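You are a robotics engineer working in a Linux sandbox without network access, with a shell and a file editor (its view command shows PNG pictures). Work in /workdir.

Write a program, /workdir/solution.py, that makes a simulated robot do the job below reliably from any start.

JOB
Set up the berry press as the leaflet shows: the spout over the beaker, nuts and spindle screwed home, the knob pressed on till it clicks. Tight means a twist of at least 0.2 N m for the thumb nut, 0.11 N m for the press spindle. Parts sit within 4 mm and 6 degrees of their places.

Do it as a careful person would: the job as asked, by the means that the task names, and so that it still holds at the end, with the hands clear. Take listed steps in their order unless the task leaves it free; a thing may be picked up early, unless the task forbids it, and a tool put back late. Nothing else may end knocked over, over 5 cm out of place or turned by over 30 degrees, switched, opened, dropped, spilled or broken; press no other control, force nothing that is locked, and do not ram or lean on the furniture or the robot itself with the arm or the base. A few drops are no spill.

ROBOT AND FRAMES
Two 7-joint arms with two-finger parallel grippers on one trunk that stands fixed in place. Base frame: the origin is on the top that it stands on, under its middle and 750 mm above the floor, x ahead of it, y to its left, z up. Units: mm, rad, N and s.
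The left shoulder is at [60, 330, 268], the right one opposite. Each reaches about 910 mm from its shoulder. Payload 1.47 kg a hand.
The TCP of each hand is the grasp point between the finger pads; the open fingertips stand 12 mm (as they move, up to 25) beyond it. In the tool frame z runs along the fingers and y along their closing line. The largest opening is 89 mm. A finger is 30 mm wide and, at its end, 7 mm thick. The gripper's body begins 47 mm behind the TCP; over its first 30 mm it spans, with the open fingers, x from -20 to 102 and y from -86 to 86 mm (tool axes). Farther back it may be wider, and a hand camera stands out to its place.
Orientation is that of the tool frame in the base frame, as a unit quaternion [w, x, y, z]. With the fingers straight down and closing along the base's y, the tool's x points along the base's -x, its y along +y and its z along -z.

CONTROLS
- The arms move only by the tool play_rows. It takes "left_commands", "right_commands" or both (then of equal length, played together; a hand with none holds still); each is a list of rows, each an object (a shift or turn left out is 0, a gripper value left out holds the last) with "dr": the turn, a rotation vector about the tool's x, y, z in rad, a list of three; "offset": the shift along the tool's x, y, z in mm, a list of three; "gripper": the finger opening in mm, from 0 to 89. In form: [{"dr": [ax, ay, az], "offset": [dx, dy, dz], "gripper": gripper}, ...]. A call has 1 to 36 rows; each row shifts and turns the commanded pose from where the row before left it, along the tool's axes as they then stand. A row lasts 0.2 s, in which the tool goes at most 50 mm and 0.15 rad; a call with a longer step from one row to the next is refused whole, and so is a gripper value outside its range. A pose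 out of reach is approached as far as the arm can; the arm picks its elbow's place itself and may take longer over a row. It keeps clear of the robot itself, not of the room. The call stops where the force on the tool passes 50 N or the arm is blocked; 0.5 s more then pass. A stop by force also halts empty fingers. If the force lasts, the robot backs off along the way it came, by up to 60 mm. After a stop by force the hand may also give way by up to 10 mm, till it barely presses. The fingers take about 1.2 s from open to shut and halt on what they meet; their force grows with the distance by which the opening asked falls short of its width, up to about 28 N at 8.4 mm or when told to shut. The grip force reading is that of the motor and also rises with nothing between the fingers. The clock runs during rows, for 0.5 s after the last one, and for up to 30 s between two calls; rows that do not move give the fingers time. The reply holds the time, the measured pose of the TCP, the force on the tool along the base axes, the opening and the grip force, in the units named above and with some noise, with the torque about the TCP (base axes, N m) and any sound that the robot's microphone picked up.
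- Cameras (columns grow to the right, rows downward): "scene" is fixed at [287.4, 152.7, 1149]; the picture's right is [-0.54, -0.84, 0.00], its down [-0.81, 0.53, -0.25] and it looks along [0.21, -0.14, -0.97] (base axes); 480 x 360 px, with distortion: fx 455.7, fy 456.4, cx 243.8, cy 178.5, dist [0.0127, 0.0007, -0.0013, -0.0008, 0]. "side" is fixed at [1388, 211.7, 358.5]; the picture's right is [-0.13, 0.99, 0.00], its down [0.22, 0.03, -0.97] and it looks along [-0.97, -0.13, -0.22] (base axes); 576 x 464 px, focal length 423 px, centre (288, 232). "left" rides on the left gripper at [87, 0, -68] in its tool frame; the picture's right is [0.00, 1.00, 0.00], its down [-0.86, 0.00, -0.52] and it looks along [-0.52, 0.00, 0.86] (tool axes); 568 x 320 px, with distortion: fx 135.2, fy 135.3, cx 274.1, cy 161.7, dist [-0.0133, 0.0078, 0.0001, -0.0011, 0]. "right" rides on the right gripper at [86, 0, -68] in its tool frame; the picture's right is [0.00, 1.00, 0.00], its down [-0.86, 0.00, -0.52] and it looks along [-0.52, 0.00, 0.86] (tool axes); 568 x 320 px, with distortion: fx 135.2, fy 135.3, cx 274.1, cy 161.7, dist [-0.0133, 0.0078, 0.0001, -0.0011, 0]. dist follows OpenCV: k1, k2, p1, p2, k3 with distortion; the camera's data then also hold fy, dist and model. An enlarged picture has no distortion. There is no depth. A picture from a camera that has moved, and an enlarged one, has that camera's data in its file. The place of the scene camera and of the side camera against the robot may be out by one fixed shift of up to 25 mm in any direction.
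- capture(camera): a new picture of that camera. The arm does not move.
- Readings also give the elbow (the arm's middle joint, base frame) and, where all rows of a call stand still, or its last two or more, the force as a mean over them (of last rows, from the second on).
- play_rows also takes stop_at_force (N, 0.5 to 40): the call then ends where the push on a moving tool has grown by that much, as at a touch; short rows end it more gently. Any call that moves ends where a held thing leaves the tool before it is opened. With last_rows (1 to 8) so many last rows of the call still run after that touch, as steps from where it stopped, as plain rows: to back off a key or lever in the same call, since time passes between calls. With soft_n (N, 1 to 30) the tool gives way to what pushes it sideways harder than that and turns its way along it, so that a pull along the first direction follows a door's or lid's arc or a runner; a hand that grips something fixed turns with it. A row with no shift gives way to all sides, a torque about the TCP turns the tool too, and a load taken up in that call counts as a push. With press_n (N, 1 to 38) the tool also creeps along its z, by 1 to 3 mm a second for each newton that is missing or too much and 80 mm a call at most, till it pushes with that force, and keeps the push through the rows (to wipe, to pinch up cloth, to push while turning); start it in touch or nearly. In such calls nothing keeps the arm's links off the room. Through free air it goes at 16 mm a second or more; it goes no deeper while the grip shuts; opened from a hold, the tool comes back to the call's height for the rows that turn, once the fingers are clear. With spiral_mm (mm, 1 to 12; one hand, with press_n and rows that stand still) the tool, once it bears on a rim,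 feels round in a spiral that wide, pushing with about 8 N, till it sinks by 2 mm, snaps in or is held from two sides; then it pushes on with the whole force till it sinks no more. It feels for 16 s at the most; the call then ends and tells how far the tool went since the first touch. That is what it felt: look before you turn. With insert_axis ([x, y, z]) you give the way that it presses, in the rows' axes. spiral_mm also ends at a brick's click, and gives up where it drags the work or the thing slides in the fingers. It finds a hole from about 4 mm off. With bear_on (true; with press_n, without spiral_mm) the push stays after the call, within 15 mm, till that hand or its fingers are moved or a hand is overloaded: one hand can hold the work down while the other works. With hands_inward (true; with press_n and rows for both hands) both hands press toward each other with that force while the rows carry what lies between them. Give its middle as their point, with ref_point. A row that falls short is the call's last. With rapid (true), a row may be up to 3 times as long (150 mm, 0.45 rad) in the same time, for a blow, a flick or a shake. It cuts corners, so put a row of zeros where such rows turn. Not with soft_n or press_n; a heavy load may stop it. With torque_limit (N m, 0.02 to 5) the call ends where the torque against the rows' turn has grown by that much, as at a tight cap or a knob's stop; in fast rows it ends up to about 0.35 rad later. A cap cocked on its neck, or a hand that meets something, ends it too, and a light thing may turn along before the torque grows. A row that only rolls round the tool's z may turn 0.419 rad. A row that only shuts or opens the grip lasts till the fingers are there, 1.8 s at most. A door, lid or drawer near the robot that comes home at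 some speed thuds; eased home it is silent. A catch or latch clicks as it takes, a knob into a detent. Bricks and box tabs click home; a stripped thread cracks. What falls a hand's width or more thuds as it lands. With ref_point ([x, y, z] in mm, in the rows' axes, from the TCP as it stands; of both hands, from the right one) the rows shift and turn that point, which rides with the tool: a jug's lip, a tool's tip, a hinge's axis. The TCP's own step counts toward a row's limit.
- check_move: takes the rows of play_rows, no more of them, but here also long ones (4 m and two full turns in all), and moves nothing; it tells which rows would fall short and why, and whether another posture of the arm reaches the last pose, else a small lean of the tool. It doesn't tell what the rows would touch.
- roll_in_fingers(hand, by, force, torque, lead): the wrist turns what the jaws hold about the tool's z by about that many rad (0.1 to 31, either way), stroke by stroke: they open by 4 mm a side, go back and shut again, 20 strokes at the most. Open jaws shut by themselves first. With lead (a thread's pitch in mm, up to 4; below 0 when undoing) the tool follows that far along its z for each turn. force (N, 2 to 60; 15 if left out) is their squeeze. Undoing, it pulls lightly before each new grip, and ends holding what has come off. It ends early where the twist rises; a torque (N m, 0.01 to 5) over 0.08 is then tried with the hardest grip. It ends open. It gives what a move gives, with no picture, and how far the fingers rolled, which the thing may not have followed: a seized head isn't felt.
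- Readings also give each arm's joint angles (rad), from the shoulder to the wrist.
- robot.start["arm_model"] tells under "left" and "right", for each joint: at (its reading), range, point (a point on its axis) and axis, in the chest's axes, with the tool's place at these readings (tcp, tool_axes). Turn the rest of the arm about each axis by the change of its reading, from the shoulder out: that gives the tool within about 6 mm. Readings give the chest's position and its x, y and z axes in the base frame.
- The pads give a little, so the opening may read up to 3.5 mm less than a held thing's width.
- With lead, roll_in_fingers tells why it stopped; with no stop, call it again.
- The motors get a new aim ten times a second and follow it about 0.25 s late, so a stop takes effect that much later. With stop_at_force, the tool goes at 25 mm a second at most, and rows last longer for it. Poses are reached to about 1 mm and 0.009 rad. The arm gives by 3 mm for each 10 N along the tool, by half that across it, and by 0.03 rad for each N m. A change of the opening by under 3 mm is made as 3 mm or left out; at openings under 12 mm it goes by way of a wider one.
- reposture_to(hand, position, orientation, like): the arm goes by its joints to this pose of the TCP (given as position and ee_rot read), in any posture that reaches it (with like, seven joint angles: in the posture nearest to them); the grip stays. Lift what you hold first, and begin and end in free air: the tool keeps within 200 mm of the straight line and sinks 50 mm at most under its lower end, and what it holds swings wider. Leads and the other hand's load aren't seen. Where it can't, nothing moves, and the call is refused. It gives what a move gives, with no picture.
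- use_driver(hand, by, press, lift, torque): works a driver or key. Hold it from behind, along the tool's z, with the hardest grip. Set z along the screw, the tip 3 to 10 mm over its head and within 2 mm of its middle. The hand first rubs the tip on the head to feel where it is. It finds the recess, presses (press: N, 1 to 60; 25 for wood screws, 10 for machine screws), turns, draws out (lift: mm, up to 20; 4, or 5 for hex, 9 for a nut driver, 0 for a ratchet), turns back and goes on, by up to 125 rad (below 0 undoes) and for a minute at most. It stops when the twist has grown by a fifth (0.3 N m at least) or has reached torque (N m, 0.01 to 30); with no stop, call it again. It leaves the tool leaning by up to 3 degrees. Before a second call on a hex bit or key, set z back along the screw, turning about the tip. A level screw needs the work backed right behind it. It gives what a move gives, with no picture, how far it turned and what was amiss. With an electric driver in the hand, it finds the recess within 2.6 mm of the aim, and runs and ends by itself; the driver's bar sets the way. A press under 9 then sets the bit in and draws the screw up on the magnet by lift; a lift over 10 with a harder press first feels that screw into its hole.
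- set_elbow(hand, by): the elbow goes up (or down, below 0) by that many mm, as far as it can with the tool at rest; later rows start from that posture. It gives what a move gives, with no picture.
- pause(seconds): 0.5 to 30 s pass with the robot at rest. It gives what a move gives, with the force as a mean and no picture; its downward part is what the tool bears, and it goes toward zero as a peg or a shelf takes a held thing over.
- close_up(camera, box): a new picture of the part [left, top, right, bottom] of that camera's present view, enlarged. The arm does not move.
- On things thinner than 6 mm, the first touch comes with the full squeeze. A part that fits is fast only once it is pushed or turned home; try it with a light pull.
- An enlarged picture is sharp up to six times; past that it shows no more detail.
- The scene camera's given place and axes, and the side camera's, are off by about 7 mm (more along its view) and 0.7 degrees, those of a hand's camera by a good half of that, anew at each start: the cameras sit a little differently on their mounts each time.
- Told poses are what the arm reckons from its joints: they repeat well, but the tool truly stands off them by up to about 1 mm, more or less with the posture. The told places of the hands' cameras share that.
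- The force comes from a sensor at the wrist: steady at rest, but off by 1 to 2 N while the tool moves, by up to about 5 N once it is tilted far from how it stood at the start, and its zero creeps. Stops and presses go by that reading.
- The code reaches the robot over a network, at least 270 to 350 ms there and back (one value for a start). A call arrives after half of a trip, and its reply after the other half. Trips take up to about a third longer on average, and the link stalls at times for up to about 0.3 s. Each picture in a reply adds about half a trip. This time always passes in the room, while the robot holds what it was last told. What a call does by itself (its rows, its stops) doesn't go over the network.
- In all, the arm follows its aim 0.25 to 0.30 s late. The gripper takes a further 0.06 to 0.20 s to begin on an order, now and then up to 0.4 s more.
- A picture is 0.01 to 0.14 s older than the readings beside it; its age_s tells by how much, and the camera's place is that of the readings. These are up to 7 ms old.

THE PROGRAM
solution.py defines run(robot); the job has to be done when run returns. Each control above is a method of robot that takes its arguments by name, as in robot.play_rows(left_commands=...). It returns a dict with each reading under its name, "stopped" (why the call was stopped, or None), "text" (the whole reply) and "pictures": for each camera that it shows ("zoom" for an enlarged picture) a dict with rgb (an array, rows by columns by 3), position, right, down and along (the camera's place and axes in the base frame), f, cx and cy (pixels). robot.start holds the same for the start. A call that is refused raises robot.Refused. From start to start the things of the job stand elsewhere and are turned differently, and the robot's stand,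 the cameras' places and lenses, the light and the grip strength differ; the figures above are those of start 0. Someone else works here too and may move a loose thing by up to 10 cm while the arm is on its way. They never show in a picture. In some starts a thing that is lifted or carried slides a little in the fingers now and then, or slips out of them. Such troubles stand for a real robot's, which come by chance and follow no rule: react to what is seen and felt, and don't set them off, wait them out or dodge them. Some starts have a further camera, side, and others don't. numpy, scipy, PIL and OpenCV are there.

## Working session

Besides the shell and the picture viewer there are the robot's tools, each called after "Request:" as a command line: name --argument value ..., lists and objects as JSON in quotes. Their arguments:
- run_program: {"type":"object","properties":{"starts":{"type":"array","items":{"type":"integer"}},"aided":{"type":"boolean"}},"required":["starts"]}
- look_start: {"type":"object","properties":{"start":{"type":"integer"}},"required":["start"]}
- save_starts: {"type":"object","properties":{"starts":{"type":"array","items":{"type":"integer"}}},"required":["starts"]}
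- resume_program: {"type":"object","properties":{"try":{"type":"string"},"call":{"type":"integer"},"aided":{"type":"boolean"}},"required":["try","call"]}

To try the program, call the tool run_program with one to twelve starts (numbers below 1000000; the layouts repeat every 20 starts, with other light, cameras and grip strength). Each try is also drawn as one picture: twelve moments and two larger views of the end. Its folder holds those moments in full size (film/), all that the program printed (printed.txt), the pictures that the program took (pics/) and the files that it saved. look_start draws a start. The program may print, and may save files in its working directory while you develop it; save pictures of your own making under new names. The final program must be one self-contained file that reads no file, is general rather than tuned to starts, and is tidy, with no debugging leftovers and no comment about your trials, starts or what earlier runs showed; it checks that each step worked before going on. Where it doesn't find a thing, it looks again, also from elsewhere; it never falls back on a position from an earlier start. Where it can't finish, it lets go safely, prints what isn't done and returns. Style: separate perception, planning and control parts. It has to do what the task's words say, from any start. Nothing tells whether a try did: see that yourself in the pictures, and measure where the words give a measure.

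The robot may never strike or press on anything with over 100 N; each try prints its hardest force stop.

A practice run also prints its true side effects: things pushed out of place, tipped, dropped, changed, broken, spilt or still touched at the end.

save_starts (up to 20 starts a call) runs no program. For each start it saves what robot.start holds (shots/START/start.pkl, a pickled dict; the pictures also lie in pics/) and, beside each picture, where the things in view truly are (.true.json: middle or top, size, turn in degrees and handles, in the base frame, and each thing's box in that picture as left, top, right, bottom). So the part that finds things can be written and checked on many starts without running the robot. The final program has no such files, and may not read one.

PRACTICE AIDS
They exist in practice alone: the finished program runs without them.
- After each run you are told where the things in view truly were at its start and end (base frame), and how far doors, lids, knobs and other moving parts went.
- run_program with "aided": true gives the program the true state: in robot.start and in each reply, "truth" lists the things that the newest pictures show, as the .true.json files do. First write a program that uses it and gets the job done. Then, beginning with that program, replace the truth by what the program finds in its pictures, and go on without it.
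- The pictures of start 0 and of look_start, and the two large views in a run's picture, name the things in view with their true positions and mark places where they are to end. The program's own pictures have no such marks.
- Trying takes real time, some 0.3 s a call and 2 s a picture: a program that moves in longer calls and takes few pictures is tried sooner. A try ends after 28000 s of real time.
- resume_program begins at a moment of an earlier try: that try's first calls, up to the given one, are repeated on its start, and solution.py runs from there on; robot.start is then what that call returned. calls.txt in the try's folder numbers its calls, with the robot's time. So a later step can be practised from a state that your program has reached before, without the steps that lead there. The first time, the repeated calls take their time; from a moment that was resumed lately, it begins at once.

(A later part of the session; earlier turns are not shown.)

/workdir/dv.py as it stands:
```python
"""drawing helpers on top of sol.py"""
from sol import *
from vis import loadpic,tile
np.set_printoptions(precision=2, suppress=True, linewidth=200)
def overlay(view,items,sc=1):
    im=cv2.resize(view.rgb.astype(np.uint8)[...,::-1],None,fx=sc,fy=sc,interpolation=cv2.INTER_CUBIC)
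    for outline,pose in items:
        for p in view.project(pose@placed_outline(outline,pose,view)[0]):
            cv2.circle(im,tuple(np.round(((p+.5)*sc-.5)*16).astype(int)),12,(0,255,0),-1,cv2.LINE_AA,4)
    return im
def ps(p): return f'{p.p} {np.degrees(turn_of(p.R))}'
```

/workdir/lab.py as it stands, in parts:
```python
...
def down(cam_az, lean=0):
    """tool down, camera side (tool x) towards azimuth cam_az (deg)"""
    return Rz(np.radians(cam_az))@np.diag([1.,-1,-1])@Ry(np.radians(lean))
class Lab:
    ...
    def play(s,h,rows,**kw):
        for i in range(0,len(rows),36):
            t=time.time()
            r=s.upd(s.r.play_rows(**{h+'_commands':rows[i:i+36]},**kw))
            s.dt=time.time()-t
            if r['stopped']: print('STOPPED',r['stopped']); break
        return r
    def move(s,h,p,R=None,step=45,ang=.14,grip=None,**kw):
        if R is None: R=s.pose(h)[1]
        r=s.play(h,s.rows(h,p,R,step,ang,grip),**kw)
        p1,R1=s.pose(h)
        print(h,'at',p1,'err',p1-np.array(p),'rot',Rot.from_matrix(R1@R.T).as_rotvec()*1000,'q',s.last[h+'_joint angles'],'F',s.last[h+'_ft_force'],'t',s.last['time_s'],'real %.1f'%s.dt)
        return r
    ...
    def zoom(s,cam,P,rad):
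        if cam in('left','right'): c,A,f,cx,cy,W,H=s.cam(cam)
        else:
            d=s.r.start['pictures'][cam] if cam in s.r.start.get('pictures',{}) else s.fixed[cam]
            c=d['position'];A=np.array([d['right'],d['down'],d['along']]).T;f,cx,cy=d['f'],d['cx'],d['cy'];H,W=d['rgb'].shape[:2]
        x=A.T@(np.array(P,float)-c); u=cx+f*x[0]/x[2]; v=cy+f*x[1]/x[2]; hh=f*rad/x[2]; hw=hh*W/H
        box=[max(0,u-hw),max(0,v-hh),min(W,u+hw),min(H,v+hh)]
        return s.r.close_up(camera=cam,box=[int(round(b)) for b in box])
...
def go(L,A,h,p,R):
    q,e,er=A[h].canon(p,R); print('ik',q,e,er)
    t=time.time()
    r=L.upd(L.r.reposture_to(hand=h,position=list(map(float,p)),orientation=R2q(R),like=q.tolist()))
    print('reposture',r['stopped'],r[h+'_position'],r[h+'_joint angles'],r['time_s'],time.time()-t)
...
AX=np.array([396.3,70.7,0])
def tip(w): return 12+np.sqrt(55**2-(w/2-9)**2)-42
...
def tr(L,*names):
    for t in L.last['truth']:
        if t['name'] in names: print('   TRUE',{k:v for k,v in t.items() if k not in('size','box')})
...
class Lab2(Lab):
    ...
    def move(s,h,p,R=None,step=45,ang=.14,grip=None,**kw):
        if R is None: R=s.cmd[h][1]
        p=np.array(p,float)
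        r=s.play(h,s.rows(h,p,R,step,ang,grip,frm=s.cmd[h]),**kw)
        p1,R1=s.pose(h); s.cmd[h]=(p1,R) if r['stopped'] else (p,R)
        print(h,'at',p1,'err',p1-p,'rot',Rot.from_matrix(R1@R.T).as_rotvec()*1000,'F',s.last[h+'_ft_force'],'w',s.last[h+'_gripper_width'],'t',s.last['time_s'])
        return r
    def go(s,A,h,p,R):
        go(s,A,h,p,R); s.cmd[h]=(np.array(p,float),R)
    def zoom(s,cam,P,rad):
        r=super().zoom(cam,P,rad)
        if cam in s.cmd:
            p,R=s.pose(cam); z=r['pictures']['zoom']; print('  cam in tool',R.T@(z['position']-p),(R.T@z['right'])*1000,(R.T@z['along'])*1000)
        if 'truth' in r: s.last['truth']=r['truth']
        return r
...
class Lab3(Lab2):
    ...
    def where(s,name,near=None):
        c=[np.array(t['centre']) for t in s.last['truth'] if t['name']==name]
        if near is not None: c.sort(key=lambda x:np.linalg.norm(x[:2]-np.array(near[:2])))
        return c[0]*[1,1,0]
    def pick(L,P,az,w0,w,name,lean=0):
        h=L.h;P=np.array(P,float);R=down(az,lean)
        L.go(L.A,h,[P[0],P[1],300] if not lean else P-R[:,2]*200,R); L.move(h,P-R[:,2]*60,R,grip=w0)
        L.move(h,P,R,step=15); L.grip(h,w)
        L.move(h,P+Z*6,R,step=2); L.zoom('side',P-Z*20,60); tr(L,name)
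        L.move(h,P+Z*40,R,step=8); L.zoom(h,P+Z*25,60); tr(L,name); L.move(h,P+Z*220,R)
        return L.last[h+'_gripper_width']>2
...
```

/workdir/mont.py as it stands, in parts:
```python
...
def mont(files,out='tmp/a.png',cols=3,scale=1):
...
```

```bash
cd /workdir && cat t1.py t6.py mont.py; ls runs shots/0 shots/0/pics; cat shots/0/pics/000_scene.true.json | head -80
```

```text
from dv import *
import time
def calib(views,guess,close=()):
    ms=[]
    for v in views:
        p=search(v,stand_outline,guess,[X,Y],[20,20],1.5,[Z*a for a in np.radians([-2,0,2])])
        p=search(v,stand_outline,p,[X,Y,Z],[3,3,6],1.)
        p,s=refine([v],stand_outline,p,[5,5,5,.01,.01,.03]); print('  view',ps(p),s)
        ms.append(match(v,stand_outline,p,2))
    F=[20,20,0,0,0,.05];MF=[4,4,4,.007,.007,.007]
    pose,mount=guess,Pose()
    for tol in (50,10,3,1): pose,mount=solve(ms,pose,guess,F,tol,mount,MF)
    for w in (3,2): pose,mount=solve([match(v,stand_outline,pose,w) for v in views],pose,guess,F,w/3,mount,MF)
    print('wide',ps(pose),mount.p,turn_of(mount.R)*1000,support(views,stand_outline,pose))
    views=views+close
    for v in views: v.camera=v.told@mount
    for w in (5,3,2,2): pose,mount=solve([match(v,stand_outline,pose,w) for v in views],pose,guess,F,w/3,mount,MF)
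    print('all ',ps(pose),mount.p,turn_of(mount.R)*1000,support(views,stand_outline,pose))
    return pose,mount
g=Pose.upright([400,63,0],.8)
t=time.time()
calib([View(loadpic('004',n)) for n in (23,29,35,41)],g,[View(loadpic('004',n)) for n in (30,31,36,37,42,43)])
print(time.time()-t)
calib([View(loadpic('005',n)) for n in (5,10,15)],g,[View(loadpic('005',n)) for n in (6,7,11,12,16,17)])
from dv import *
import sol
M=Pose([0.74,-6.0,1.02],turn(np.array([-7.08,-2.04,-2.1])/1000))
V=lambda r,n: View(loadpic(r,n),M)
LY=Pose([-38.3,0,5.97],turn(Y*np.radians(84.5)))
ims=[]
def f(views,outline,pose,F,sc=1):
    p=search(views[0],outline,pose,[X,Y],[3,3],.5)
    p,s=refine(views,outline,p,F); print(ps(p),round(s,2))
    for v in views: ims.append(overlay(v,[(outline,p)],sc))
f([V('012',219),V('012',216)],placed(spindle_outline,LY),Pose.upright([561,8,12],.017),[3,3,0,0,0,.1])
f([V('012',241),V('012',244)],spindle_outline,Pose.upright([470,236,12],np.radians(51)),[3,3,0,0.01,0.01,.3])
f([V('012',241),V('012',244)],block_outline,Pose.upright([470,236,12],np.radians(45)),[3,3,0,0,0,.1])
f([V('012',219),V('012',216)],knob_outline,Pose.upright([590,-52,12],np.radians(-42)),[3,3,0,0,0,.1])
f([V('011',228)],nut_outline,Pose.upright([458,133,197]),[3,3,3,0,0,0])
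cv2.imwrite('tmp/a.png',np.vstack([np.hstack(ims[i*3:i*3+3]) for i in range(3)]))
import sys,glob
from PIL import Image, ImageDraw
def mont(files,out='tmp/a.png',cols=3,scale=1):
    ims=[Image.open(f).convert('RGB') for f in files]
    ims=[i.resize((int(i.width*scale),int(i.height*scale)),Image.LANCZOS) if scale!=1 else i for i in ims]
    w=max(i.width for i in ims)+2;h=max(i.height for i in ims)+2
    W=Image.new('RGB',(w*min(cols,len(ims)),h*((len(ims)+cols-1)//cols)))
    d=ImageDraw.Draw(W)
    for k,(i,f) in enumerate(zip(ims,files)):
        W.paste(i,((k%cols)*w,(k//cols)*h)); d.text(((k%cols)*w+3,(k//cols)*h+3),f.split('/')[-1],fill=(0,255,0))
    W.save(out)
if __name__=='__main__':
    run=sys.argv[1]; a=int(sys.argv[2]); b=int(sys.argv[3]); cols=int(sys.argv[4]) if len(sys.argv)>4 else 3
    out=sys.argv[5] if len(sys.argv)>5 else 'tmp/a.png'
    d=sorted(glob.glob(f'runs/{run}*'))[0]
    fs=[f for f in sorted(glob.glob(d+'/pics/*.png')) if a<=int(f.split('/')[-1].split('_')[0])<=b]
    mont(fs,out,cols)
runs:
002_start0
003_start0
004_start0
005_start0
006_start0
007_start0
008_start0
009_start0
010_start0
011_start0
012_start0
013_start0
014_start0

shots/0:
pics
start.pkl

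shots/0/pics:
000_left.json
000_left.png
000_left.true.json
000_right.json
000_right.png
000_right.true.json
000_scene.json
000_scene.png
000_scene.true.json
000_side.json
000_side.png
000_side.true.json
{"time_s": 0.0, "things": [{"name": "juice beaker", "centre": [366.0, -248.0, 32.0], "size": [46.0, 46.0, 40.0], "yaw": -33.0, "tilt": 0, "foot_top_z": [12.0, 52.0], "box": [347, 165, 368, 187]}, {"name": "juice pan", "centre": [245.0, -53.0, 24.0], "size": [124.0, 154.0, 24.0], "yaw": -135.0, "tilt": 0, "foot_top_z": [12.0, 36.0], "box": [298, 227, 349, 291]}, {"name": "currant basket", "centre": [479.0, -131.0, 42.0], "size": [90.0, 88.0, 60.0], "yaw": -125.0, "tilt": 0, "foot_top_z": [12.0, 72.0], "box": [276, 143, 314, 183]}, {"name": "pressing plate", "centre": [686.0, 177.0, 30.0], "size": [81.0, 79.0, 36.0], "yaw": -23.0, "tilt": 0, "foot_top_z": [12.0, 48.0], "box": [137, 150, 168, 180]}, {"name": "cross beam", "centre": [549.0, 286.0, 19.0], "size": [202.0, 39.0, 14.0], "yaw": 126.0, "tilt": 0, "foot_top_z": [12.0, 26.0], "box": [121, 194, 162, 270]}, {"name": "thumb nut", "centre": [602.0, 98.0, 20.0], "size": [28.0, 28.0, 16.0], "yaw": 153.0, "tilt": 0, "foot_top_z": [12.0, 28.0], "box": [189, 169, 200, 180]}, {"name": "thumb nut", "centre": [701.0, 295.0, 20.0], "size": [28.0, 28.0, 16.0], "yaw": 25.0, "tilt": 0, "foot_top_z": [12.0, 28.0], "box": [103, 178, 115, 190]}, {"name": "press spindle", "centre": [561.0, 8.0, 22.0], "size": [25.0, 22.0, 77.0], "yaw": 91.0, "tilt": 85, "foot_top_z": [8.0, 36.0], "box": [223, 156, 242, 182]}, {"name": "star knob", "centre": [590.0, -52.0, 25.0], "size": [52.0, 52.0, 26.0], "yaw": -42.0, "tilt": 0, "foot_top_z": [12.0, 38.0], "box": [236, 136, 256, 157]}, {"name": "nutcracker lever", "centre": [190.0, 723.0, 218.0], "handles":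 [[185.0, 717.0, 303.0]], "moves": "turns", "axis": [0.8, -0.6, 0.0], "pivot": [198.0, 733.0, 70.0], "now": 95.0, "shut_open": [95.0, 0.0]}, {"name": "spinner lid", "centre": [503.0, 649.0, 156.0], "handles": [[593.0, 560.0, 156.0]], "moves": "turns", "axis": [-0.71, -0.71, 0.0], "pivot": [412.0, 740.0, 155.0], "now": -0.0, "shut_open": [0.0, 100.0], "box": [-3, 268, 44, 363]}, {"name": "spinner basket", "centre": [499.0, 654.0, 80.0], "moves": "turns", "axis": [0.0, 0.0, 1.0], "pivot": [499.0, 654.0, 50.0], "now": -0.0, "shut_open": [0.0, 360.0], "box": [33, 300, 50, 361]}, {"name": "salad spinner", "centre": [500.0, 667.0, 79.0], "size": [249.0, 239.0, 158.0], "yaw": 45.0, "tilt": 0, "foot_top_z": [0.0, 158.0], "box": [15, 286, 67, 363]}, {"name": "nutcracker", "centre": [269.0, 828.0, 41.0], "size": [150.0, 340.0, 82.0], "yaw": 143.0, "tilt": 0, "foot_top_z": [0.0, 82.0]}, {"name": "walnut", "centre": [90.0, 674.0, 20.0], "size": [37.0, 32.0, 30.0], "yaw": 46.0, "tilt": 18, "foot_top_z": [-1.0, 40.0]}, {"name": "walnut", "centre": [62.0, 650.0, 20.0], "size": [37.0, 32.0, 30.0], "yaw": 47.0, "tilt": 16, "foot_top_z": [1.0, 40.0]}]}
```

View /workdir/start0/pics/000_scene.png

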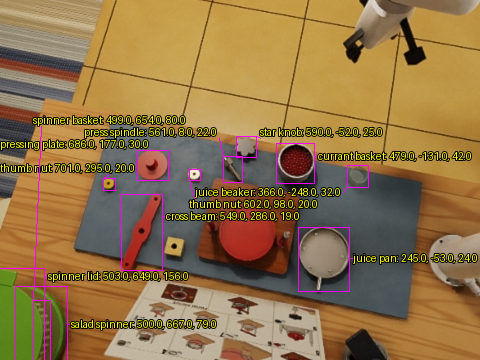

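```bash
cd /workdir && python3 -c "
from mont import mont
mont([f'shots/{i}/pics/000_scene.png' for i in range(20)],'tmp/a.png',4,0.95)
import json,pickle,numpy as np
np.set_printoptions(precision=0,suppress=True,linewidth=200)
for i in range(20):
    s=pickle.load(open(f'shots/{i}/start.pkl','rb'))
    T={}
    for c in ('scene','left','right','side'):
        try: t=json.load(open(f'shots/{i}/pics/000_{c}.true.json'))['things']
        except: continue
        for k in t: T[(k['name'],tuple(k['centre']))]=k
    ax=np.array([396.3,70.7])+(35 if i==8 else 0)
    out=[]
    for (n,c),k in T.items():
        if n in('juice beaker','juice pan','currant basket','pressing plate','cross beam','thumb nut','press spindle','star knob'):
            d=np.array(c[:2])-ax; out.append(f'{n.split()[1][:4]}({(d[0]+d[1])/2**.5:.0f},{(d[1]-d[0])/2**.5:.0f})')
    print(i,list(s['pictures']),' '.join(out), s['pictures']['scene']['position'])
"

```

```text
0 ['scene', 'right', 'left', 'side'] beak(-247,-204) pan(-194,20) bask(-84,-201) plat(280,-130) beam(260,44) nut(165,-126) nut(374,-57) spin(72,-161) knob(50,-224) [ 287.  153. 1149.]
1 ['scene', 'right', 'left', 'side'] beak(-74,-200) pan(-394,-150) bask(-355,-8) plat(378,-200) beam(260,102) nut(144,20) nut(227,-218) spin(187,104) knob(250,-111) [ 661. -158. 1083.]
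2 ['scene', 'right', 'left', 'side'] beak(-233,-135) pan(-315,69) bask(-381,-170) plat(320,-156) beam(279,5) nut(336,-65) nut(216,75) spin(147,-219) knob(360,8) [ 818. -114. 1030.]
3 ['scene', 'right', 'left', 'side'] beak(-211,-153) pan(-200,-23) bask(-373,-50) plat(179,-193) beam(375,-182) nut(-25,-176) nut(32,-164) spin(185,-97) knob(-92,-200) [ 679.  -98. 1087.]
4 ['scene', 'right', 'left', 'side'] beak(-232,-174) pan(-334,58) bask(-173,30) plat(187,-33) beam(289,25) nut(-58,-178) nut(372,-69) spin(173,-119) knob(371,32) [ 605. -325. 1044.]
5 ['scene', 'right', 'left', 'side'] beak(-383,-2) pan(-216,15) bask(-217,-194) plat(383,-171) beam(303,100) nut(-62,-213) nut(372,-67) spin(216,102) knob(94,-205) [ 716. -238. 1046.]
6 ['scene', 'right', 'left', 'side'] beak(-241,-123) pan(-216,15) bask(-366,-21) plat(308,-212) beam(313,-4) nut(-103,-164) nut(207,-219) spin(212,-117) knob(174,-21) [ 410. -359. 1063.]
7 ['scene', 'right', 'left', 'side'] beak(46,-212) pan(-346,22) bask(-344,-166) plat(353,-211) beam(276,77) nut(203,-6) nut(206,-208) spin(194,-53) knob(360,-19) [ 764.  -58. 1058.]
8 ['scene', 'right', 'left', 'side'] beak(-345,20) pan(-214,15) bask(-308,-181) plat(266,-209) beam(257,69) nut(199,-63) nut(363,-15) spin(-86,-158) knob(45,-211) [ 676.  -65. 1062.]
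9 ['scene', 'right', 'left', 'side'] beak(-339,-29) pan(-216,15) bask(-378,-137) plat(383,-68) beam(279,5) nut(235,-219) nut(211,23) spin(75,-216) knob(361,53) [ 571. -214. 1060.]
10 ['scene', 'right', 'left', 'side'] beak(-356,-5) pan(-216,15) bask(-390,-162) plat(343,-194) beam(350,12) nut(176,-89) nut(212,-1) spin(239,-178) knob(24,-209) [ 790.   10. 1096.]
11 ['scene', 'right', 'left', 'side'] beak(-75,-174) pan(-216,15) bask(-325,-212) plat(376,-165) beam(296,95) nut(137,-206) nut(257,-147) spin(370,-3) knob(174,-8) [ 544.   71. 1111.]
12 ['scene', 'right', 'left', 'side'] beak(30,-209) pan(-294,24) bask(-306,-143) plat(296,-216) beam(279,5) nut(352,20) nut(-76,-221) spin(73,107) knob(183,-26) [ 668. -133. 1059.]
13 ['scene', 'right', 'left', 'side'] beak(-52,-183) pan(-202,-38) bask(-361,-157) plat(307,-152) beam(340,28) nut(-151,-169) nut(151,-119) spin(197,11) knob(51,-206) [ 855. -166. 1063.]
14 ['scene', 'right', 'left', 'side'] beak(-70,-169) pan(-315,35) bask(-195,-121) plat(354,-195) beam(240,-17) nut(189,-224) nut(389,-35) spin(136,-175) knob(25,-222) [ 730.  -14. 1038.]
15 ['scene', 'right', 'left', 'side'] beak(-320,-219) pan(-216,15) bask(-384,-7) plat(365,-106) beam(279,5) nut(216,-212) nut(365,-22) spin(7,106) knob(152,-224) [ 850.  -68. 1012.]
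16 ['scene', 'right', 'left', 'side'] beak(-245,-113) pan(-216,15) bask(-351,-21) plat(346,-165) beam(303,20) nut(240,-125) nut(85,-165) spin(189,28) knob(13,-192) [ 533. -237. 1118.]
17 ['scene', 'right', 'left', 'side'] beak(59,-171) pan(-216,15) bask(-358,-130) plat(379,-145) beam(267,88) nut(350,27) nut(-23,-168) spin(21,110) knob(191,-83) [ 785.   21. 1052.]
18 ['scene', 'right', 'left', 'side'] beak(-238,-223) pan(-216,15) bask(-368,-176) plat(277,109) beam(378,18) nut(268,-44) nut(186,15) spin(309,-164) knob(-98,-219) [ 804.  -59. 1093.]
19 ['scene', 'right', 'left', 'side'] beak(-76,-169) pan(-362,-25) bask(-333,-211) plat(104,-212) beam(293,-35) nut(383,-69) nut(30,-194) spin(228,-116) knob(361,39) [ 776. -167. 1074.]
```

View /workdir/tmp/a.png

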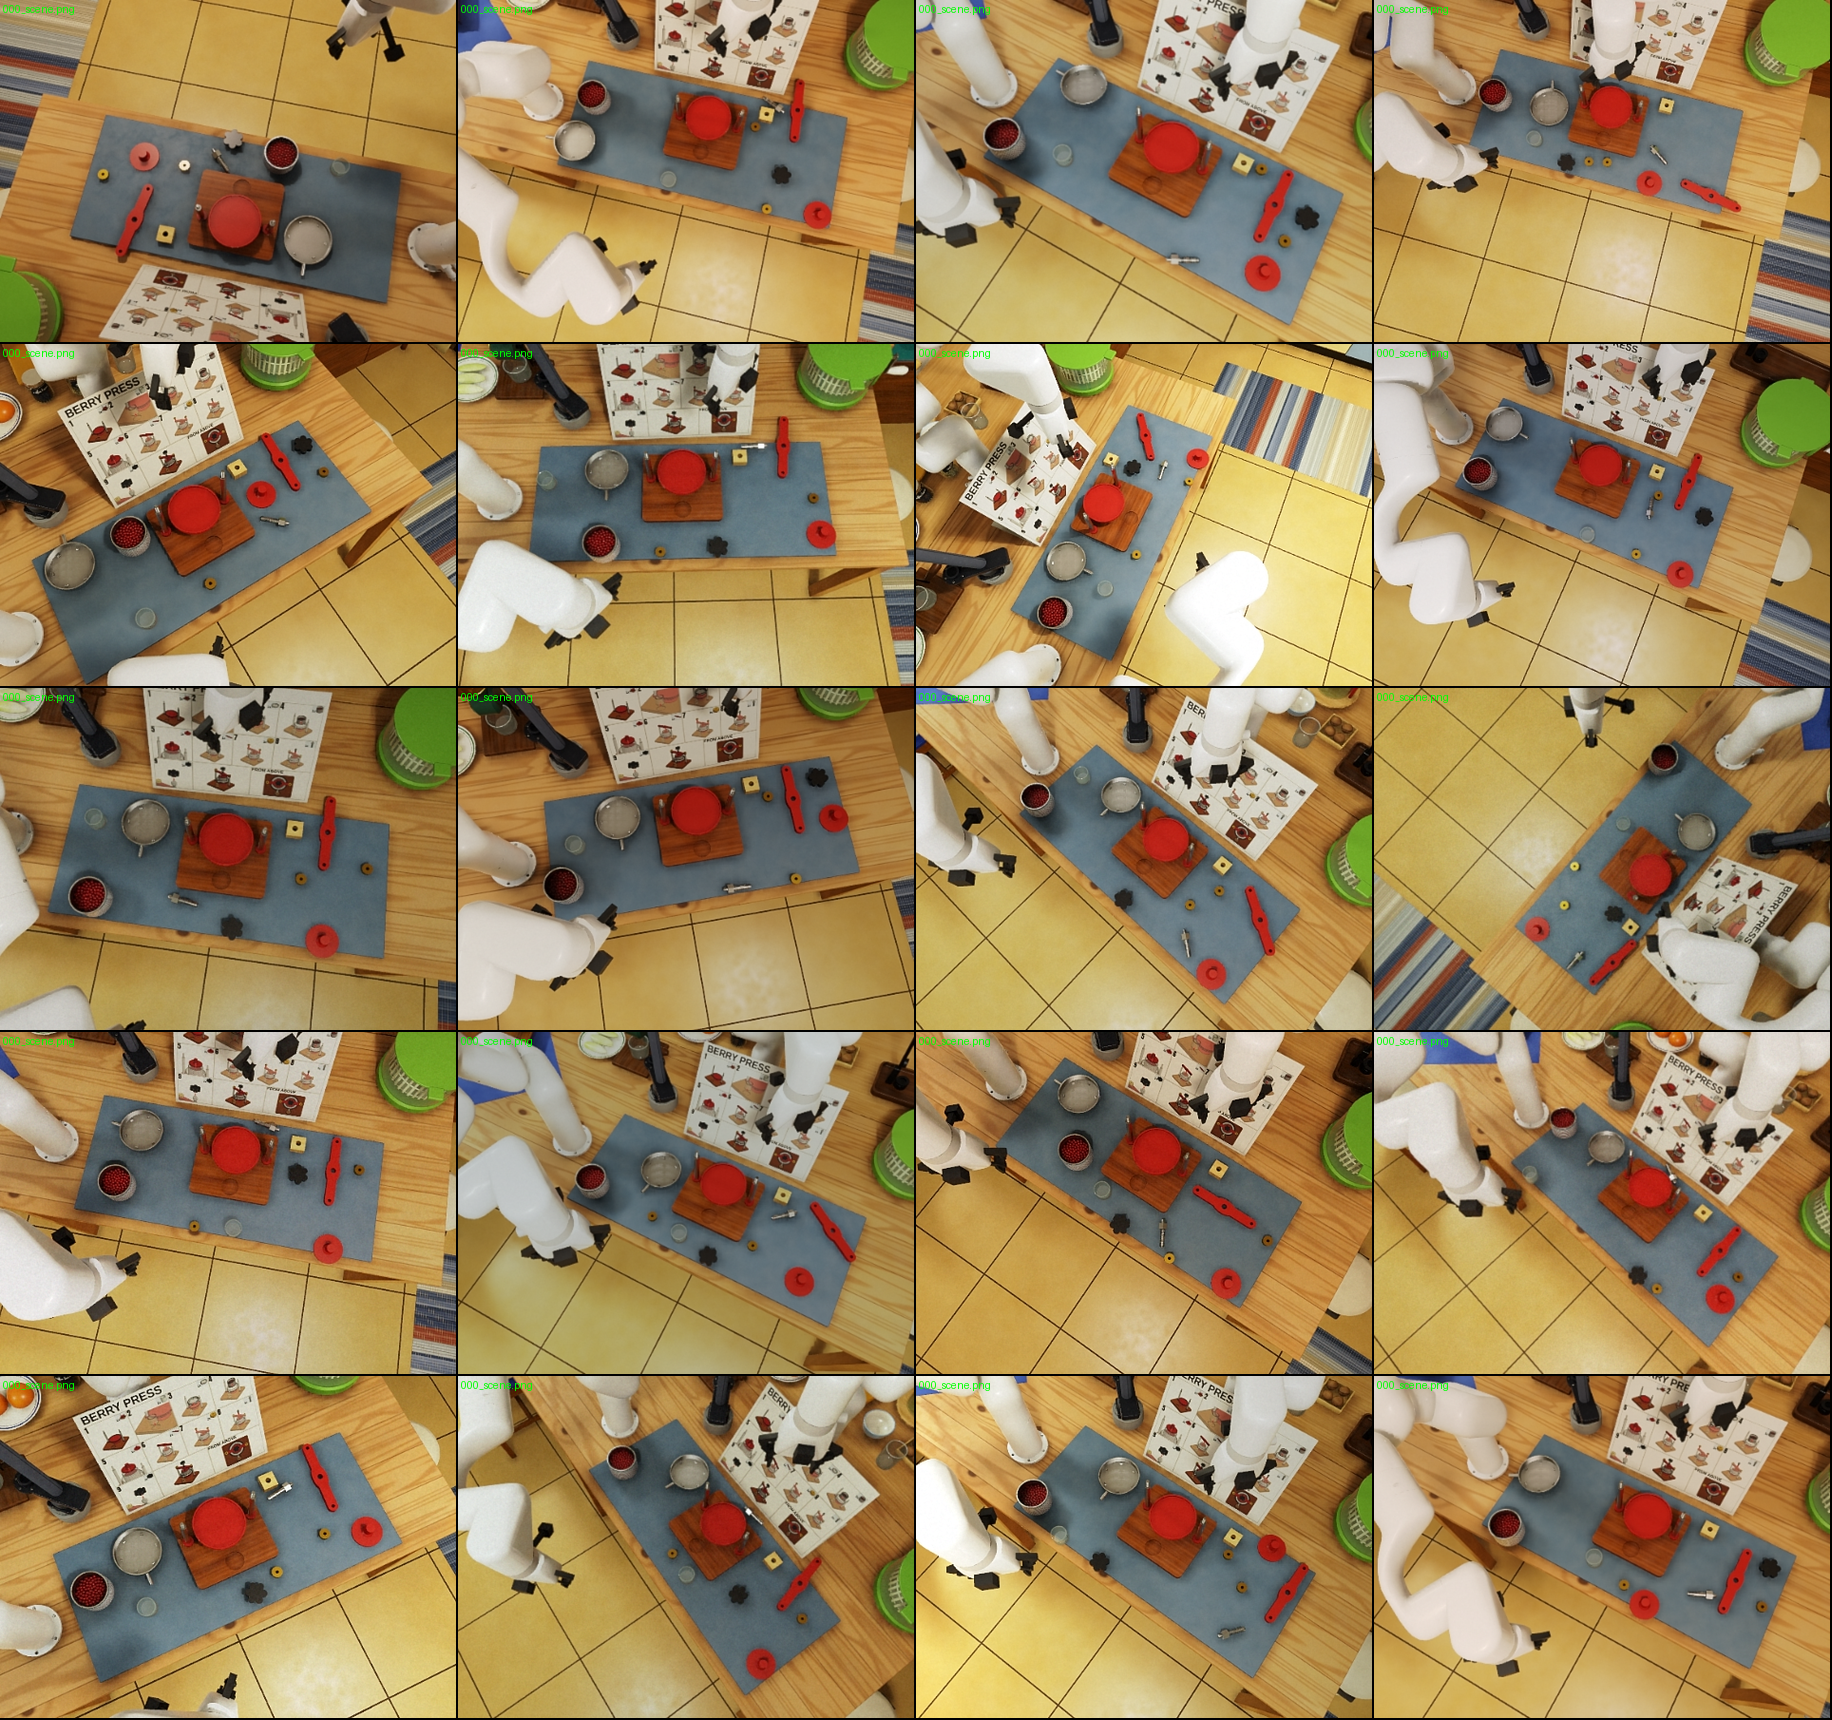

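```bash
cd /workdir && for r in 010 011 012; do echo == $r; ls runs/${r}_start0; wc -l runs/${r}_start0/calls.txt; done; tail -n 45 runs/011_start0/calls.txt | cut -c1-200; cat runs/011_start0/printed.txt | cut -c1-260 | tail -n 60
```

```text
== 010
calls.txt
film
film.png
printed.txt
solution.py
177 runs/010_start0/calls.txt
== 011
calls.txt
film
film.png
pics
printed.txt
solution.py
203 runs/011_start0/calls.txt
== 012
calls.txt
film
film.png
pics
printed.txt
solution.py
206 runs/012_start0/calls.txt
159 235.7 s reposture_to
160 236.9 s play_rows
161 237.2 s close_up
162 237.6 s close_up
163 242.2 s play_rows
164 242.4 s close_up
165 244.0 s play_rows
166 245.4 s play_rows
167 245.7 s close_up
168 246.2 s close_up
169 249.3 s reposture_to
170 251.2 s play_rows
171 252.8 s play_rows
172 254.4 s play_rows
173 255.8 s play_rows
174 256.1 s close_up
175 258.1 s play_rows
176 258.4 s close_up
177 262.4 s play_rows
178 262.7 s close_up
179 264.6 s reposture_to
180 266.6 s play_rows
181 268.2 s play_rows
182 269.9 s play_rows
183 271.3 s play_rows
184 271.6 s close_up
185 273.6 s play_rows
186 273.8 s close_up
187 275.6 s play_rows
188 277.8 s reposture_to
189 279.0 s play_rows
190 279.3 s close_up
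191 279.8 s close_up
192 283.5 s play_rows
193 283.8 s close_up
194 285.8 s play_rows
195 286.1 s close_up
196 314.9 s roll_in_fingers
197 315.1 s close_up
198 344.6 s roll_in_fingers
199 344.9 s close_up
200 374.3 s roll_in_fingers
201 374.6 s close_up
202 403.7 s roll_in_fingers
203 403.9 s close_up
  cam in tool [ 87.1    0.01 -69.53] [  -2.27 1000.06    1.35] [-517.76   -2.25  855.5 ]
ik [ 0.4   0.74 -0.    0.76 -0.    1.63 -0.38] 0.0019584937054052463 2.608545378579763e-06
reposture None [657.9, 75.3, 299.8] [0.394, 0.742, 0.014, 0.768, -0.007, 1.632, -0.382] 264.6 2.6193864345550537
left at [657.4  75.  101.3] err [-0.6   0.   -0.47] rot [-2.61 -1.08 -0.49] F [-0.6, -0.2, 0.4] w 50.1 t 266.6
left at [658.5  74.8  41.9] err [ 0.5  -0.2   0.13] rot [-5.22 -2.16 -2.34] F [-0.2, -0.8, 0.6] w 50.1 t 268.2
grip 0 -> 27.6 28.1
left at [657.9  75.1  48.1] err [-0.1   0.1   0.33] rot [-5.22 -2.16 -2.34] F [-0.2, -0.1, -0.1] w 27.6 t 271.3
   TRUE {'name': 'thumb nut', 'centre': [658.0, 75.0, 26.0], 'yaw': 143.0, 'tilt': 0, 'foot_top_z': [18.0, 34.0]}
   TRUE {'name': 'thumb nut', 'centre': [701.0, 295.0, 20.0], 'yaw': 25.0, 'tilt': 0, 'foot_top_z': [12.0, 28.0]}
left at [657.8  75.   82.4] err [-0.2   0.    0.63] rot [-5.22 -2.16 -2.34] F [-0.6, -0.5, -0.1] w 27.6 t 273.6
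  cam in tool [ 86.98  -0.27 -68.25] [ -1.06 999.99   1.55] [-519.25   -1.92  854.7 ]
   TRUE {'name': 'thumb nut', 'centre': [658.0, 75.0, 60.0], 'yaw': 143.0, 'tilt': 0, 'foot_top_z': [52.0, 68.0]}
   TRUE {'name': 'thumb nut', 'centre': [701.0, 295.0, 20.0], 'yaw': 25.0, 'tilt': 0, 'foot_top_z': [12.0, 28.0]}
left at [657.4  74.9 260.1] err [-0.6  -0.1  -1.67] rot [-0.32  4.46 -3.11] F [-0.3, -0.7, -0.6] w 27.6 t 275.6
ik [ 0.46 -0.11  0.    2.01  0.    1.24 -0.33] 1.0361768408118908e-05 3.303240912401562e-08
reposture None [458.2, 132.9, 279.8] [0.386, -0.112, 0.07, 2.016, 0.01, 1.239, -0.335] 277.8 3.761040210723877
left at [458.3 133.1 226.9] err [-0.23  0.17  0.13] rot [-1.85  0.76 -2.34] F [0.0, 0.1, -0.2] w 27.6 t 279.0
  cam in tool [ 86.96   0.14 -68.33] [ -0.35 999.99   1.35] [-518.9    -1.43  854.8 ]
   TRUE {'name': 'thumb nut', 'centre': [458.0, 133.0, 205.0], 'yaw': 143.0, 'tilt': 0, 'foot_top_z': [197.0, 213.0]}
   TRUE {'name': 'thumb nut', 'centre': [701.0, 295.0, 20.0], 'yaw': 25.0, 'tilt': 0, 'foot_top_z': [12.0, 28.0]}
STOPPED stopped in row 14 (left hand): the force on the tool changed by as much as was asked; the commanded pose now lies on the row's line, as far along as the tool got
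left at [458.3 133.1 214.2] err [-0.23  0.17  3.43] rot [-1.85  0.76 -2.34] F [-0.9, -0.6, 0.3] w 27.6 t 283.5
  time_s: 283.5 | left_position: [458.3, 133.1, 214.2] | left_ee_rot: [0.001, 0.924, -0.384, 0.0] | left_ft_force: [-0.9, -0.6, 0.3] | left_ft_torque: [0.02, -0.04, 0.01] | left_gripper_width: 27.6 | left_finger_force: 28.1 | left joints allow a turn about the
   TRUE {'name': 'thumb nut', 'centre': [458.0, 133.0, 192.0], 'yaw': 143.0, 'tilt': 0, 'foot_top_z': [184.0, 200.0]}
   TRUE {'name': 'thumb nut', 'centre': [701.0, 295.0, 20.0], 'yaw': 25.0, 'tilt': 0, 'foot_top_z': [12.0, 28.0]}
  time_s: 285.8 | left_position: [458.3, 133.1, 214.2] | left_ee_rot: [0.002, 0.924, -0.384, 0.0] | left_ft_force: [-2.4, 0.4, 4.1] | left_mean force: [-2.58, 0.48, 4.07] | left_ft_torque: [0.03, 0.06, -0.02] | left_gripper_width: 27.6 | left_finger_force: 27.
   TRUE {'name': 'thumb nut', 'centre': [458.0, 133.0, 192.0], 'yaw': 143.0, 'tilt': 0, 'foot_top_z': [184.0, 200.0]}
   TRUE {'name': 'thumb nut', 'centre': [701.0, 295.0, 20.0], 'yaw': 25.0, 'tilt': 0, 'foot_top_z': [12.0, 28.0]}
  time_s: 314.9 | left_position: [458.2, 133.6, 213.5] | left_ee_rot: [0.003, 0.924, -0.382, -0.002] | left_ft_force: [-0.5, -0.6, 0.7] | left_mean force: [-0.43, -0.62, 0.79] | left_ft_torque: [0.09, -0.08, 0.0] | left_gripper_width: 41.7 | left_finger_force:
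[0.319, -0.066, 0.134, 2.157, 0.016, 1.054, -0.339]
   TRUE {'name': 'thumb nut', 'centre': [458.0, 133.0, 191.0], 'yaw': 144.0, 'tilt': 0, 'foot_top_z': [183.0, 199.0]}
   TRUE {'name': 'thumb nut', 'centre': [701.0, 295.0, 20.0], 'yaw': 25.0, 'tilt': 0, 'foot_top_z': [12.0, 28.0]}
  time_s: 344.6 | left_position: [458.3, 133.2, 212.8] | left_ee_rot: [0.005, 0.926, -0.379, 0.0] | left_ft_force: [-0.6, -0.5, 0.4] | left_mean force: [-0.61, -0.44, 0.62] | left_ft_torque: [0.09, -0.09, 0.0] | left_gripper_width: 41.7 | left_finger_force: 0.
[0.283, -0.066, 0.168, 2.161, 0.024, 1.047, -0.34]
   TRUE {'name': 'thumb nut', 'centre': [458.0, 133.0, 190.0], 'yaw': 144.0, 'tilt': 0, 'foot_top_z': [182.0, 198.0]}
   TRUE {'name': 'thumb nut', 'centre': [701.0, 295.0, 20.0], 'yaw': 25.0, 'tilt': 0, 'foot_top_z': [12.0, 28.0]}
  time_s: 374.3 | left_position: [458.3, 133.3, 211.6] | left_ee_rot: [0.008, 0.926, -0.377, -0.003] | left_ft_force: [-0.4, -0.5, 0.5] | left_mean force: [-0.23, -0.48, 0.59] | left_ft_torque: [0.09, -0.06, 0.0] | left_gripper_width: 41.7 | left_finger_force:
[0.265, -0.061, 0.182, 2.157, 0.031, 1.052, -0.342]
   TRUE {'name': 'thumb nut', 'centre': [458.0, 133.0, 188.0], 'yaw': 147.0, 'tilt': 0, 'foot_top_z': [180.0, 196.0]}
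   TRUE {'name': 'thumb nut', 'centre': [701.0, 295.0, 20.0], 'yaw': 25.0, 'tilt': 0, 'foot_top_z': [12.0, 28.0]}
  time_s: 403.7 | left_position: [458.6, 133.8, 210.6] | left_ee_rot: [0.013, 0.926, -0.377, -0.002] | left_ft_force: [-0.4, -0.9, 0.4] | left_mean force: [-0.29, -0.78, 0.32] | left_ft_torque: [0.15, -0.07, 0.0] | left_gripper_width: 41.1 | left_finger_force:
[0.257, -0.065, 0.187, 2.164, 0.045, 1.044, -0.354]
   TRUE {'name': 'thumb nut', 'centre': [458.0, 133.0, 187.0], 'yaw': 158.0, 'tilt': 0, 'foot_top_z': [179.0, 195.0]}
   TRUE {'name': 'thumb nut', 'centre': [701.0, 295.0, 20.0], 'yaw': 25.0, 'tilt': 0, 'foot_top_z': [12.0, 28.0]}
```

```bash
cd /workdir && cat runs/011_start0/solution.py 2>/dev/null; cat solution.py; cat runs/012_start0/printed.txt | cut -c1-300 | head -n 40
```

```text
import os,sys,time
sys.path.insert(0,'/workdir')
from lab import *
def run(robot):
    L=Lab3(robot);A=L.A;h='left'
    for i in range(2):
        L.zoom(h,[640,100,20],200); c=L.where('thumb nut',[602,98]); 
        if L.pick([c[0],c[1],12+5+tip(28)],-45,50,0,'thumb nut'): break
    S=AX+U*88; R=down(-45); off=5+tip(28)
    L.go(A,h,S+Z*280,R); L.move(h,S+Z*(189+8+off),R)
    L.zoom(h,S+Z*195,40); L.zoom('side',S+Z*195,40); tr(L,'thumb nut')
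    show(L.move(h,S+Z*(189-8+off),R,step=1,stop_at_force=4),h); L.zoom('side',S+Z*195,40); tr(L,'thumb nut')
    show(L.play(h,[{}]*5,press_n=5),h); L.zoom('side',S+Z*195,40); tr(L,'thumb nut')
    for k in range(4):
        r=L.upd(robot.roll_in_fingers(hand=h,by=6.28,lead=1.25,force=15,torque=0.3)); show(r,h); print(r['left_joint angles']); L.zoom('side',S+Z*195,40); tr(L,'thumb nut')
import os,sys,time,pickle
sys.path.insert(0,'/workdir')
from lab import *
def run(robot):
    L=Lab3(robot);A=L.A;h='left'
    S=np.array([170,270,300.])
    L.go(A,'right',[330,-150,330],down(110,35))
    log=[]
    for P,az in (([560,-30,200],-36),([640,200,200],-12),([420,-180,200],-55)):
        L.go(A,h,[P[0],P[1],300],down(az)); L.go(A,h,P,down(az))
        for cam in ('side','scene','right'):
            if cam=='right':
                r=robot.close_up(camera='right',box=[130,0,420,160])
            else: r=L.zoom(cam,S,230)
            log.append((dict(L.last),r['pictures']['zoom']))
        tr(L,'press leaflet')
    pickle.dump(log,open('log.pkl','wb'))
ik [ 0.56  0.46 -0.    1.21 -0.    1.46  0.58] 0.003209981417995183 1.9981082940235033e-06
reposture None [570.0, 8.2, 300.3] [0.595, 0.463, -0.049, 1.216, 0.023, 1.463, 0.569] 264.5 2.066145420074463
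  cam in tool [ 86.6    0.97 -68.4 ] [  -3.7  1000.02    2.2 ] [-518.04   -3.87  855.3 ]
ik [0.49 0.94 0.   0.59 0.09 1.77 0.52] 0.006921504720158749 8.79936456781181e-06
reposture None [618.0, 9.0, 236.8] [0.492, 0.922, -0.017, 0.618, 0.103, 1.752, 0.51] 266.7 1.8598370552062988
left at [589.6   8.4  79.8] err [-0.81 -0.11 -0.39] rot [-0.3   5.7   2.64] F [-0.5, -0.2, 0.5] w 43.2 t 268.5
  cam in tool [ 86.63   0.57 -69.05] [ -1.59 999.96   2.42] [-516.8    -2.95  856.01]
left at [583.5   7.6  40.9] err [ 0.04 -0.79  0.1 ] rot [-0.3   5.7   2.64] F [-0.5, -0.3, 0.6] w 43.2 t 270.5
grip 0 -> 24.9 27.4
   TRUE {'name': 'press spindle', 'centre': [561.0, 8.0, 22.0], 'yaw': 90.0, 'tilt': 85, 'foot_top_z': [8.0, 36.0]}
  cam in tool [ 86.46   0.59 -68.92] [ -2.02 999.95   3.3 ] [-516.66   -3.76  856.19]
left at [583.2   8.9  80.9] err [-0.26  0.51  0.1 ] rot [-0.28  3.71  2.64] F [-0.3, -0.1, -0.7] w 24.9 t 274.4
  cam in tool [ 86.58   0.37 -68.84] [ -1.68 999.96   1.94] [-517.72   -2.55  855.44]
   TRUE {'name': 'press spindle', 'centre': [560.0, 8.0, 62.0], 'yaw': 90.0, 'tilt': 85, 'foot_top_z': [48.0, 76.0]}
left at [583.4   8.1 301.2] err [-0.06 -0.29  0.4 ] rot [-0.3   5.7   2.64] F [-0.4, -0.7, -0.6] w 24.9 t 277.5
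[-0.2   0.62  0.    1.38  0.75  2.24 -2.44] 0.0008733870348794783 3.2997572399842397e-06
  time_s: 282.8 | left_position: [482.2, 249.3, 285.1] | left_ee_rot: [-0.559, -0.306, 0.735, -0.231] | left_ft_force: [0.2, -0.2, -0.7] | left_ft_torque: [0.07, -0.05, -0.09] | left_gripper_width: 24.9 | left_finger_force: 27.5
6.051893472671509
left at [483.4 249.3 105.6] err [0.82 0.39 0.88] rot [ 0.91 -2.5   1.18] F [0.4, -0.6, -0.1] w 24.9 t 284.6
  cam in tool [ 86.48  -0.02 -67.24] [   3.37 1000.06   -3.26] [-516.1     4.59  856.57]
   TRUE {'name': 'press spindle', 'centre': [471.0, 237.0, 78.0], 'yaw': -39.0, 'tilt': 3, 'foot_top_z': [39.0, 117.0]}
[-0.173, 0.881, -0.005, 1.44, 0.646, 1.977, -2.672]
STOPPED stopped in row 12 (left hand): the force on the tool changed by as much as was asked; the commanded pose now lies on the row's line, as far along as the tool got
left at [482.5 248.7  76.8] err [-0.08 -0.21  6.08] rot [-0.77  1.56  0.86] F [-0.2, -0.4, 1.3] w 24.9 t 288.8
  time_s: 288.8 | left_position: [482.5, 248.7, 76.8] | left_ee_rot: [-0.56, -0.305, 0.735, -0.232] | left_ft_force: [-0.2, -0.4, 1.3] | left_ft_torque: [0.1, -0.05, -0.1] | left_gripper_width: 24.9 | left_finger_force: 27.9 | left joints allow a turn about the tool's z of: [1.396, -6.109] | stopped
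  cam in tool [ 87.47  -0.33 -68.04] [  1.98 999.99  -2.76] [-518.37    3.51  855.1 ]
   TRUE {'name': 'press spindle', 'centre': [471.0, 237.0, 51.0], 'yaw': -39.0, 'tilt': 2, 'foot_top_z': [12.0, 90.0]}
grip 44 -> 43.5 0.0
   TRUE {'name': 'press spindle', 'centre': [470.0, 237.0, 51.0], 'yaw': -39.0, 'tilt': 0, 'foot_top_z': [12.0, 89.0]}
left at [502.6 268.9  85.3] err [-0.34 -0.24  0.48] rot [1.31 0.7  0.2 ] F [0.4, -0.4, 1.0] w 43.5 t 292.5
left at [502.5 269.3 284.4] err [-0.44  0.16 -0.42] rot [ 3.24  0.19 -1.52] F [0.2, -0.1, 0.8] w 43.5 t 294.3
   TRUE {'name': 'press spindle', 'centre': [470.0, 236.0, 51.0], 'yaw': -39.0, 'tilt': 0, 'foot_top_z': [12.0, 89.0]}
ik [ 0.22 -0.19 -0.    2.1   0.    1.24 -0.56] 4.696713468684172e-05 9.262379559461467e-08
reposture None [470.6, 237.2, 279.8] [0.223, -0.188, -0.002, 2.093, 0.0, 1.241, -0.565] 297.4 2.9719536304473877
left at [470.9 237.2 130.2] err [0.35 0.33 0.2 ] rot [-0.32  4.46 -3.11] F [-0.6, -0.6, 0.1] w 43.5 t 299.0
  cam in tool [ 86.35   0.39 -68.55] [  -1.7  1000.      1.09] [-517.72   -1.77  855.62]
ik [ 0.22 -0.19  0.    2.1   0.    1.24  1.01] 4.7161735981570885e-05 9.287687429776311e-08
reposture None [470.7, 237.0, 280.0] [0.223, -0.19, 0.0, 2.094, -0.002, 1.236, 1.009] 302.2 2.6474831104278564
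left at [471.  237.3 130. ] err [0.45 0.43 0.  ] rot [0.   0.   0.49] F [0.0, -0.1, 0.9] w 43.5 t 303.9
  cam in tool [ 85.98   0.33 -68.2 ] [ -2.33 999.99   1.7 ] [-516.19   -2.66  856.4 ]
```

```bash
cd /workdir && cat > solution.py <<'EOF'
import os,sys,time,pickle
sys.path.insert(0,'/workdir')
from lab import *
def run(robot):
    L=Lab3(robot);A=L.A;h='left'
    def st(tag):
        l=L.last; print(tag,'t',l['time_s'],'p',l['left_position'],'j7',l['left_joint angles'][6],'F',l['left_ft_force'],'T',l['left_ft_torque'],'w',l['left_gripper_width'],l['left_finger_force'],l.get('heard'),'real %.1f'%L.dt)
    def roll(by,step=.4,lead=0,**kw):
        n=int(np.ceil(abs(by)/step)); return L.play(h,[{'dr':[0,0,by/n],'offset':[0,0,lead*by/n/2/np.pi]}]*n,**kw)
    for i in range(2):
        L.zoom(h,[640,100,20],200); c=L.where('thumb nut',[602,98]); 
        if L.pick([c[0],c[1],12+5+tip(28)],-45,50,0,'thumb nut'): break
    S=AX+U*88; R=down(-45); off=5+tip(28)
    L.go(A,h,S+Z*280,R); L.move(h,S+Z*(189+8+off),R)
    r=L.move(h,S+Z*(189-12+off),R,step=1,stop_at_force=4); print(r['text'])
    for k in range(10):
        by=L.last['left_joint angles'][6]+2.7
        r=roll(by,lead=1.25,torque_limit=.08); st('turned')
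        if r['stopped']: break
        L.play(h,[{'gripper':36}]); st('open')
        roll(L.last['left_joint angles'][6]-2.7); st('back')
        L.play(h,[{'gripper':18}]); st('shut')
    L.zoom('side',S+Z*195,40); tr(L,'thumb nut')
    L.play(h,[{'gripper':36}]); st('open'); L.zoom('side',S+Z*195,40); tr(L,'thumb nut')
    roll(L.last['left_joint angles'][6]-2.7); L.play(h,[{'gripper':18}]); st('shut')
    for k in range(30):
        roll(.04 if k<15 else .15); st('step')
        if k%5==4: L.zoom('side',S+Z*195,40); tr(L,'thumb nut')
    L.play(h,[{'gripper':40}]); st('open')
    L.zoom(h,S+Z*185,40)
EOF
```

```text
(no output)
```

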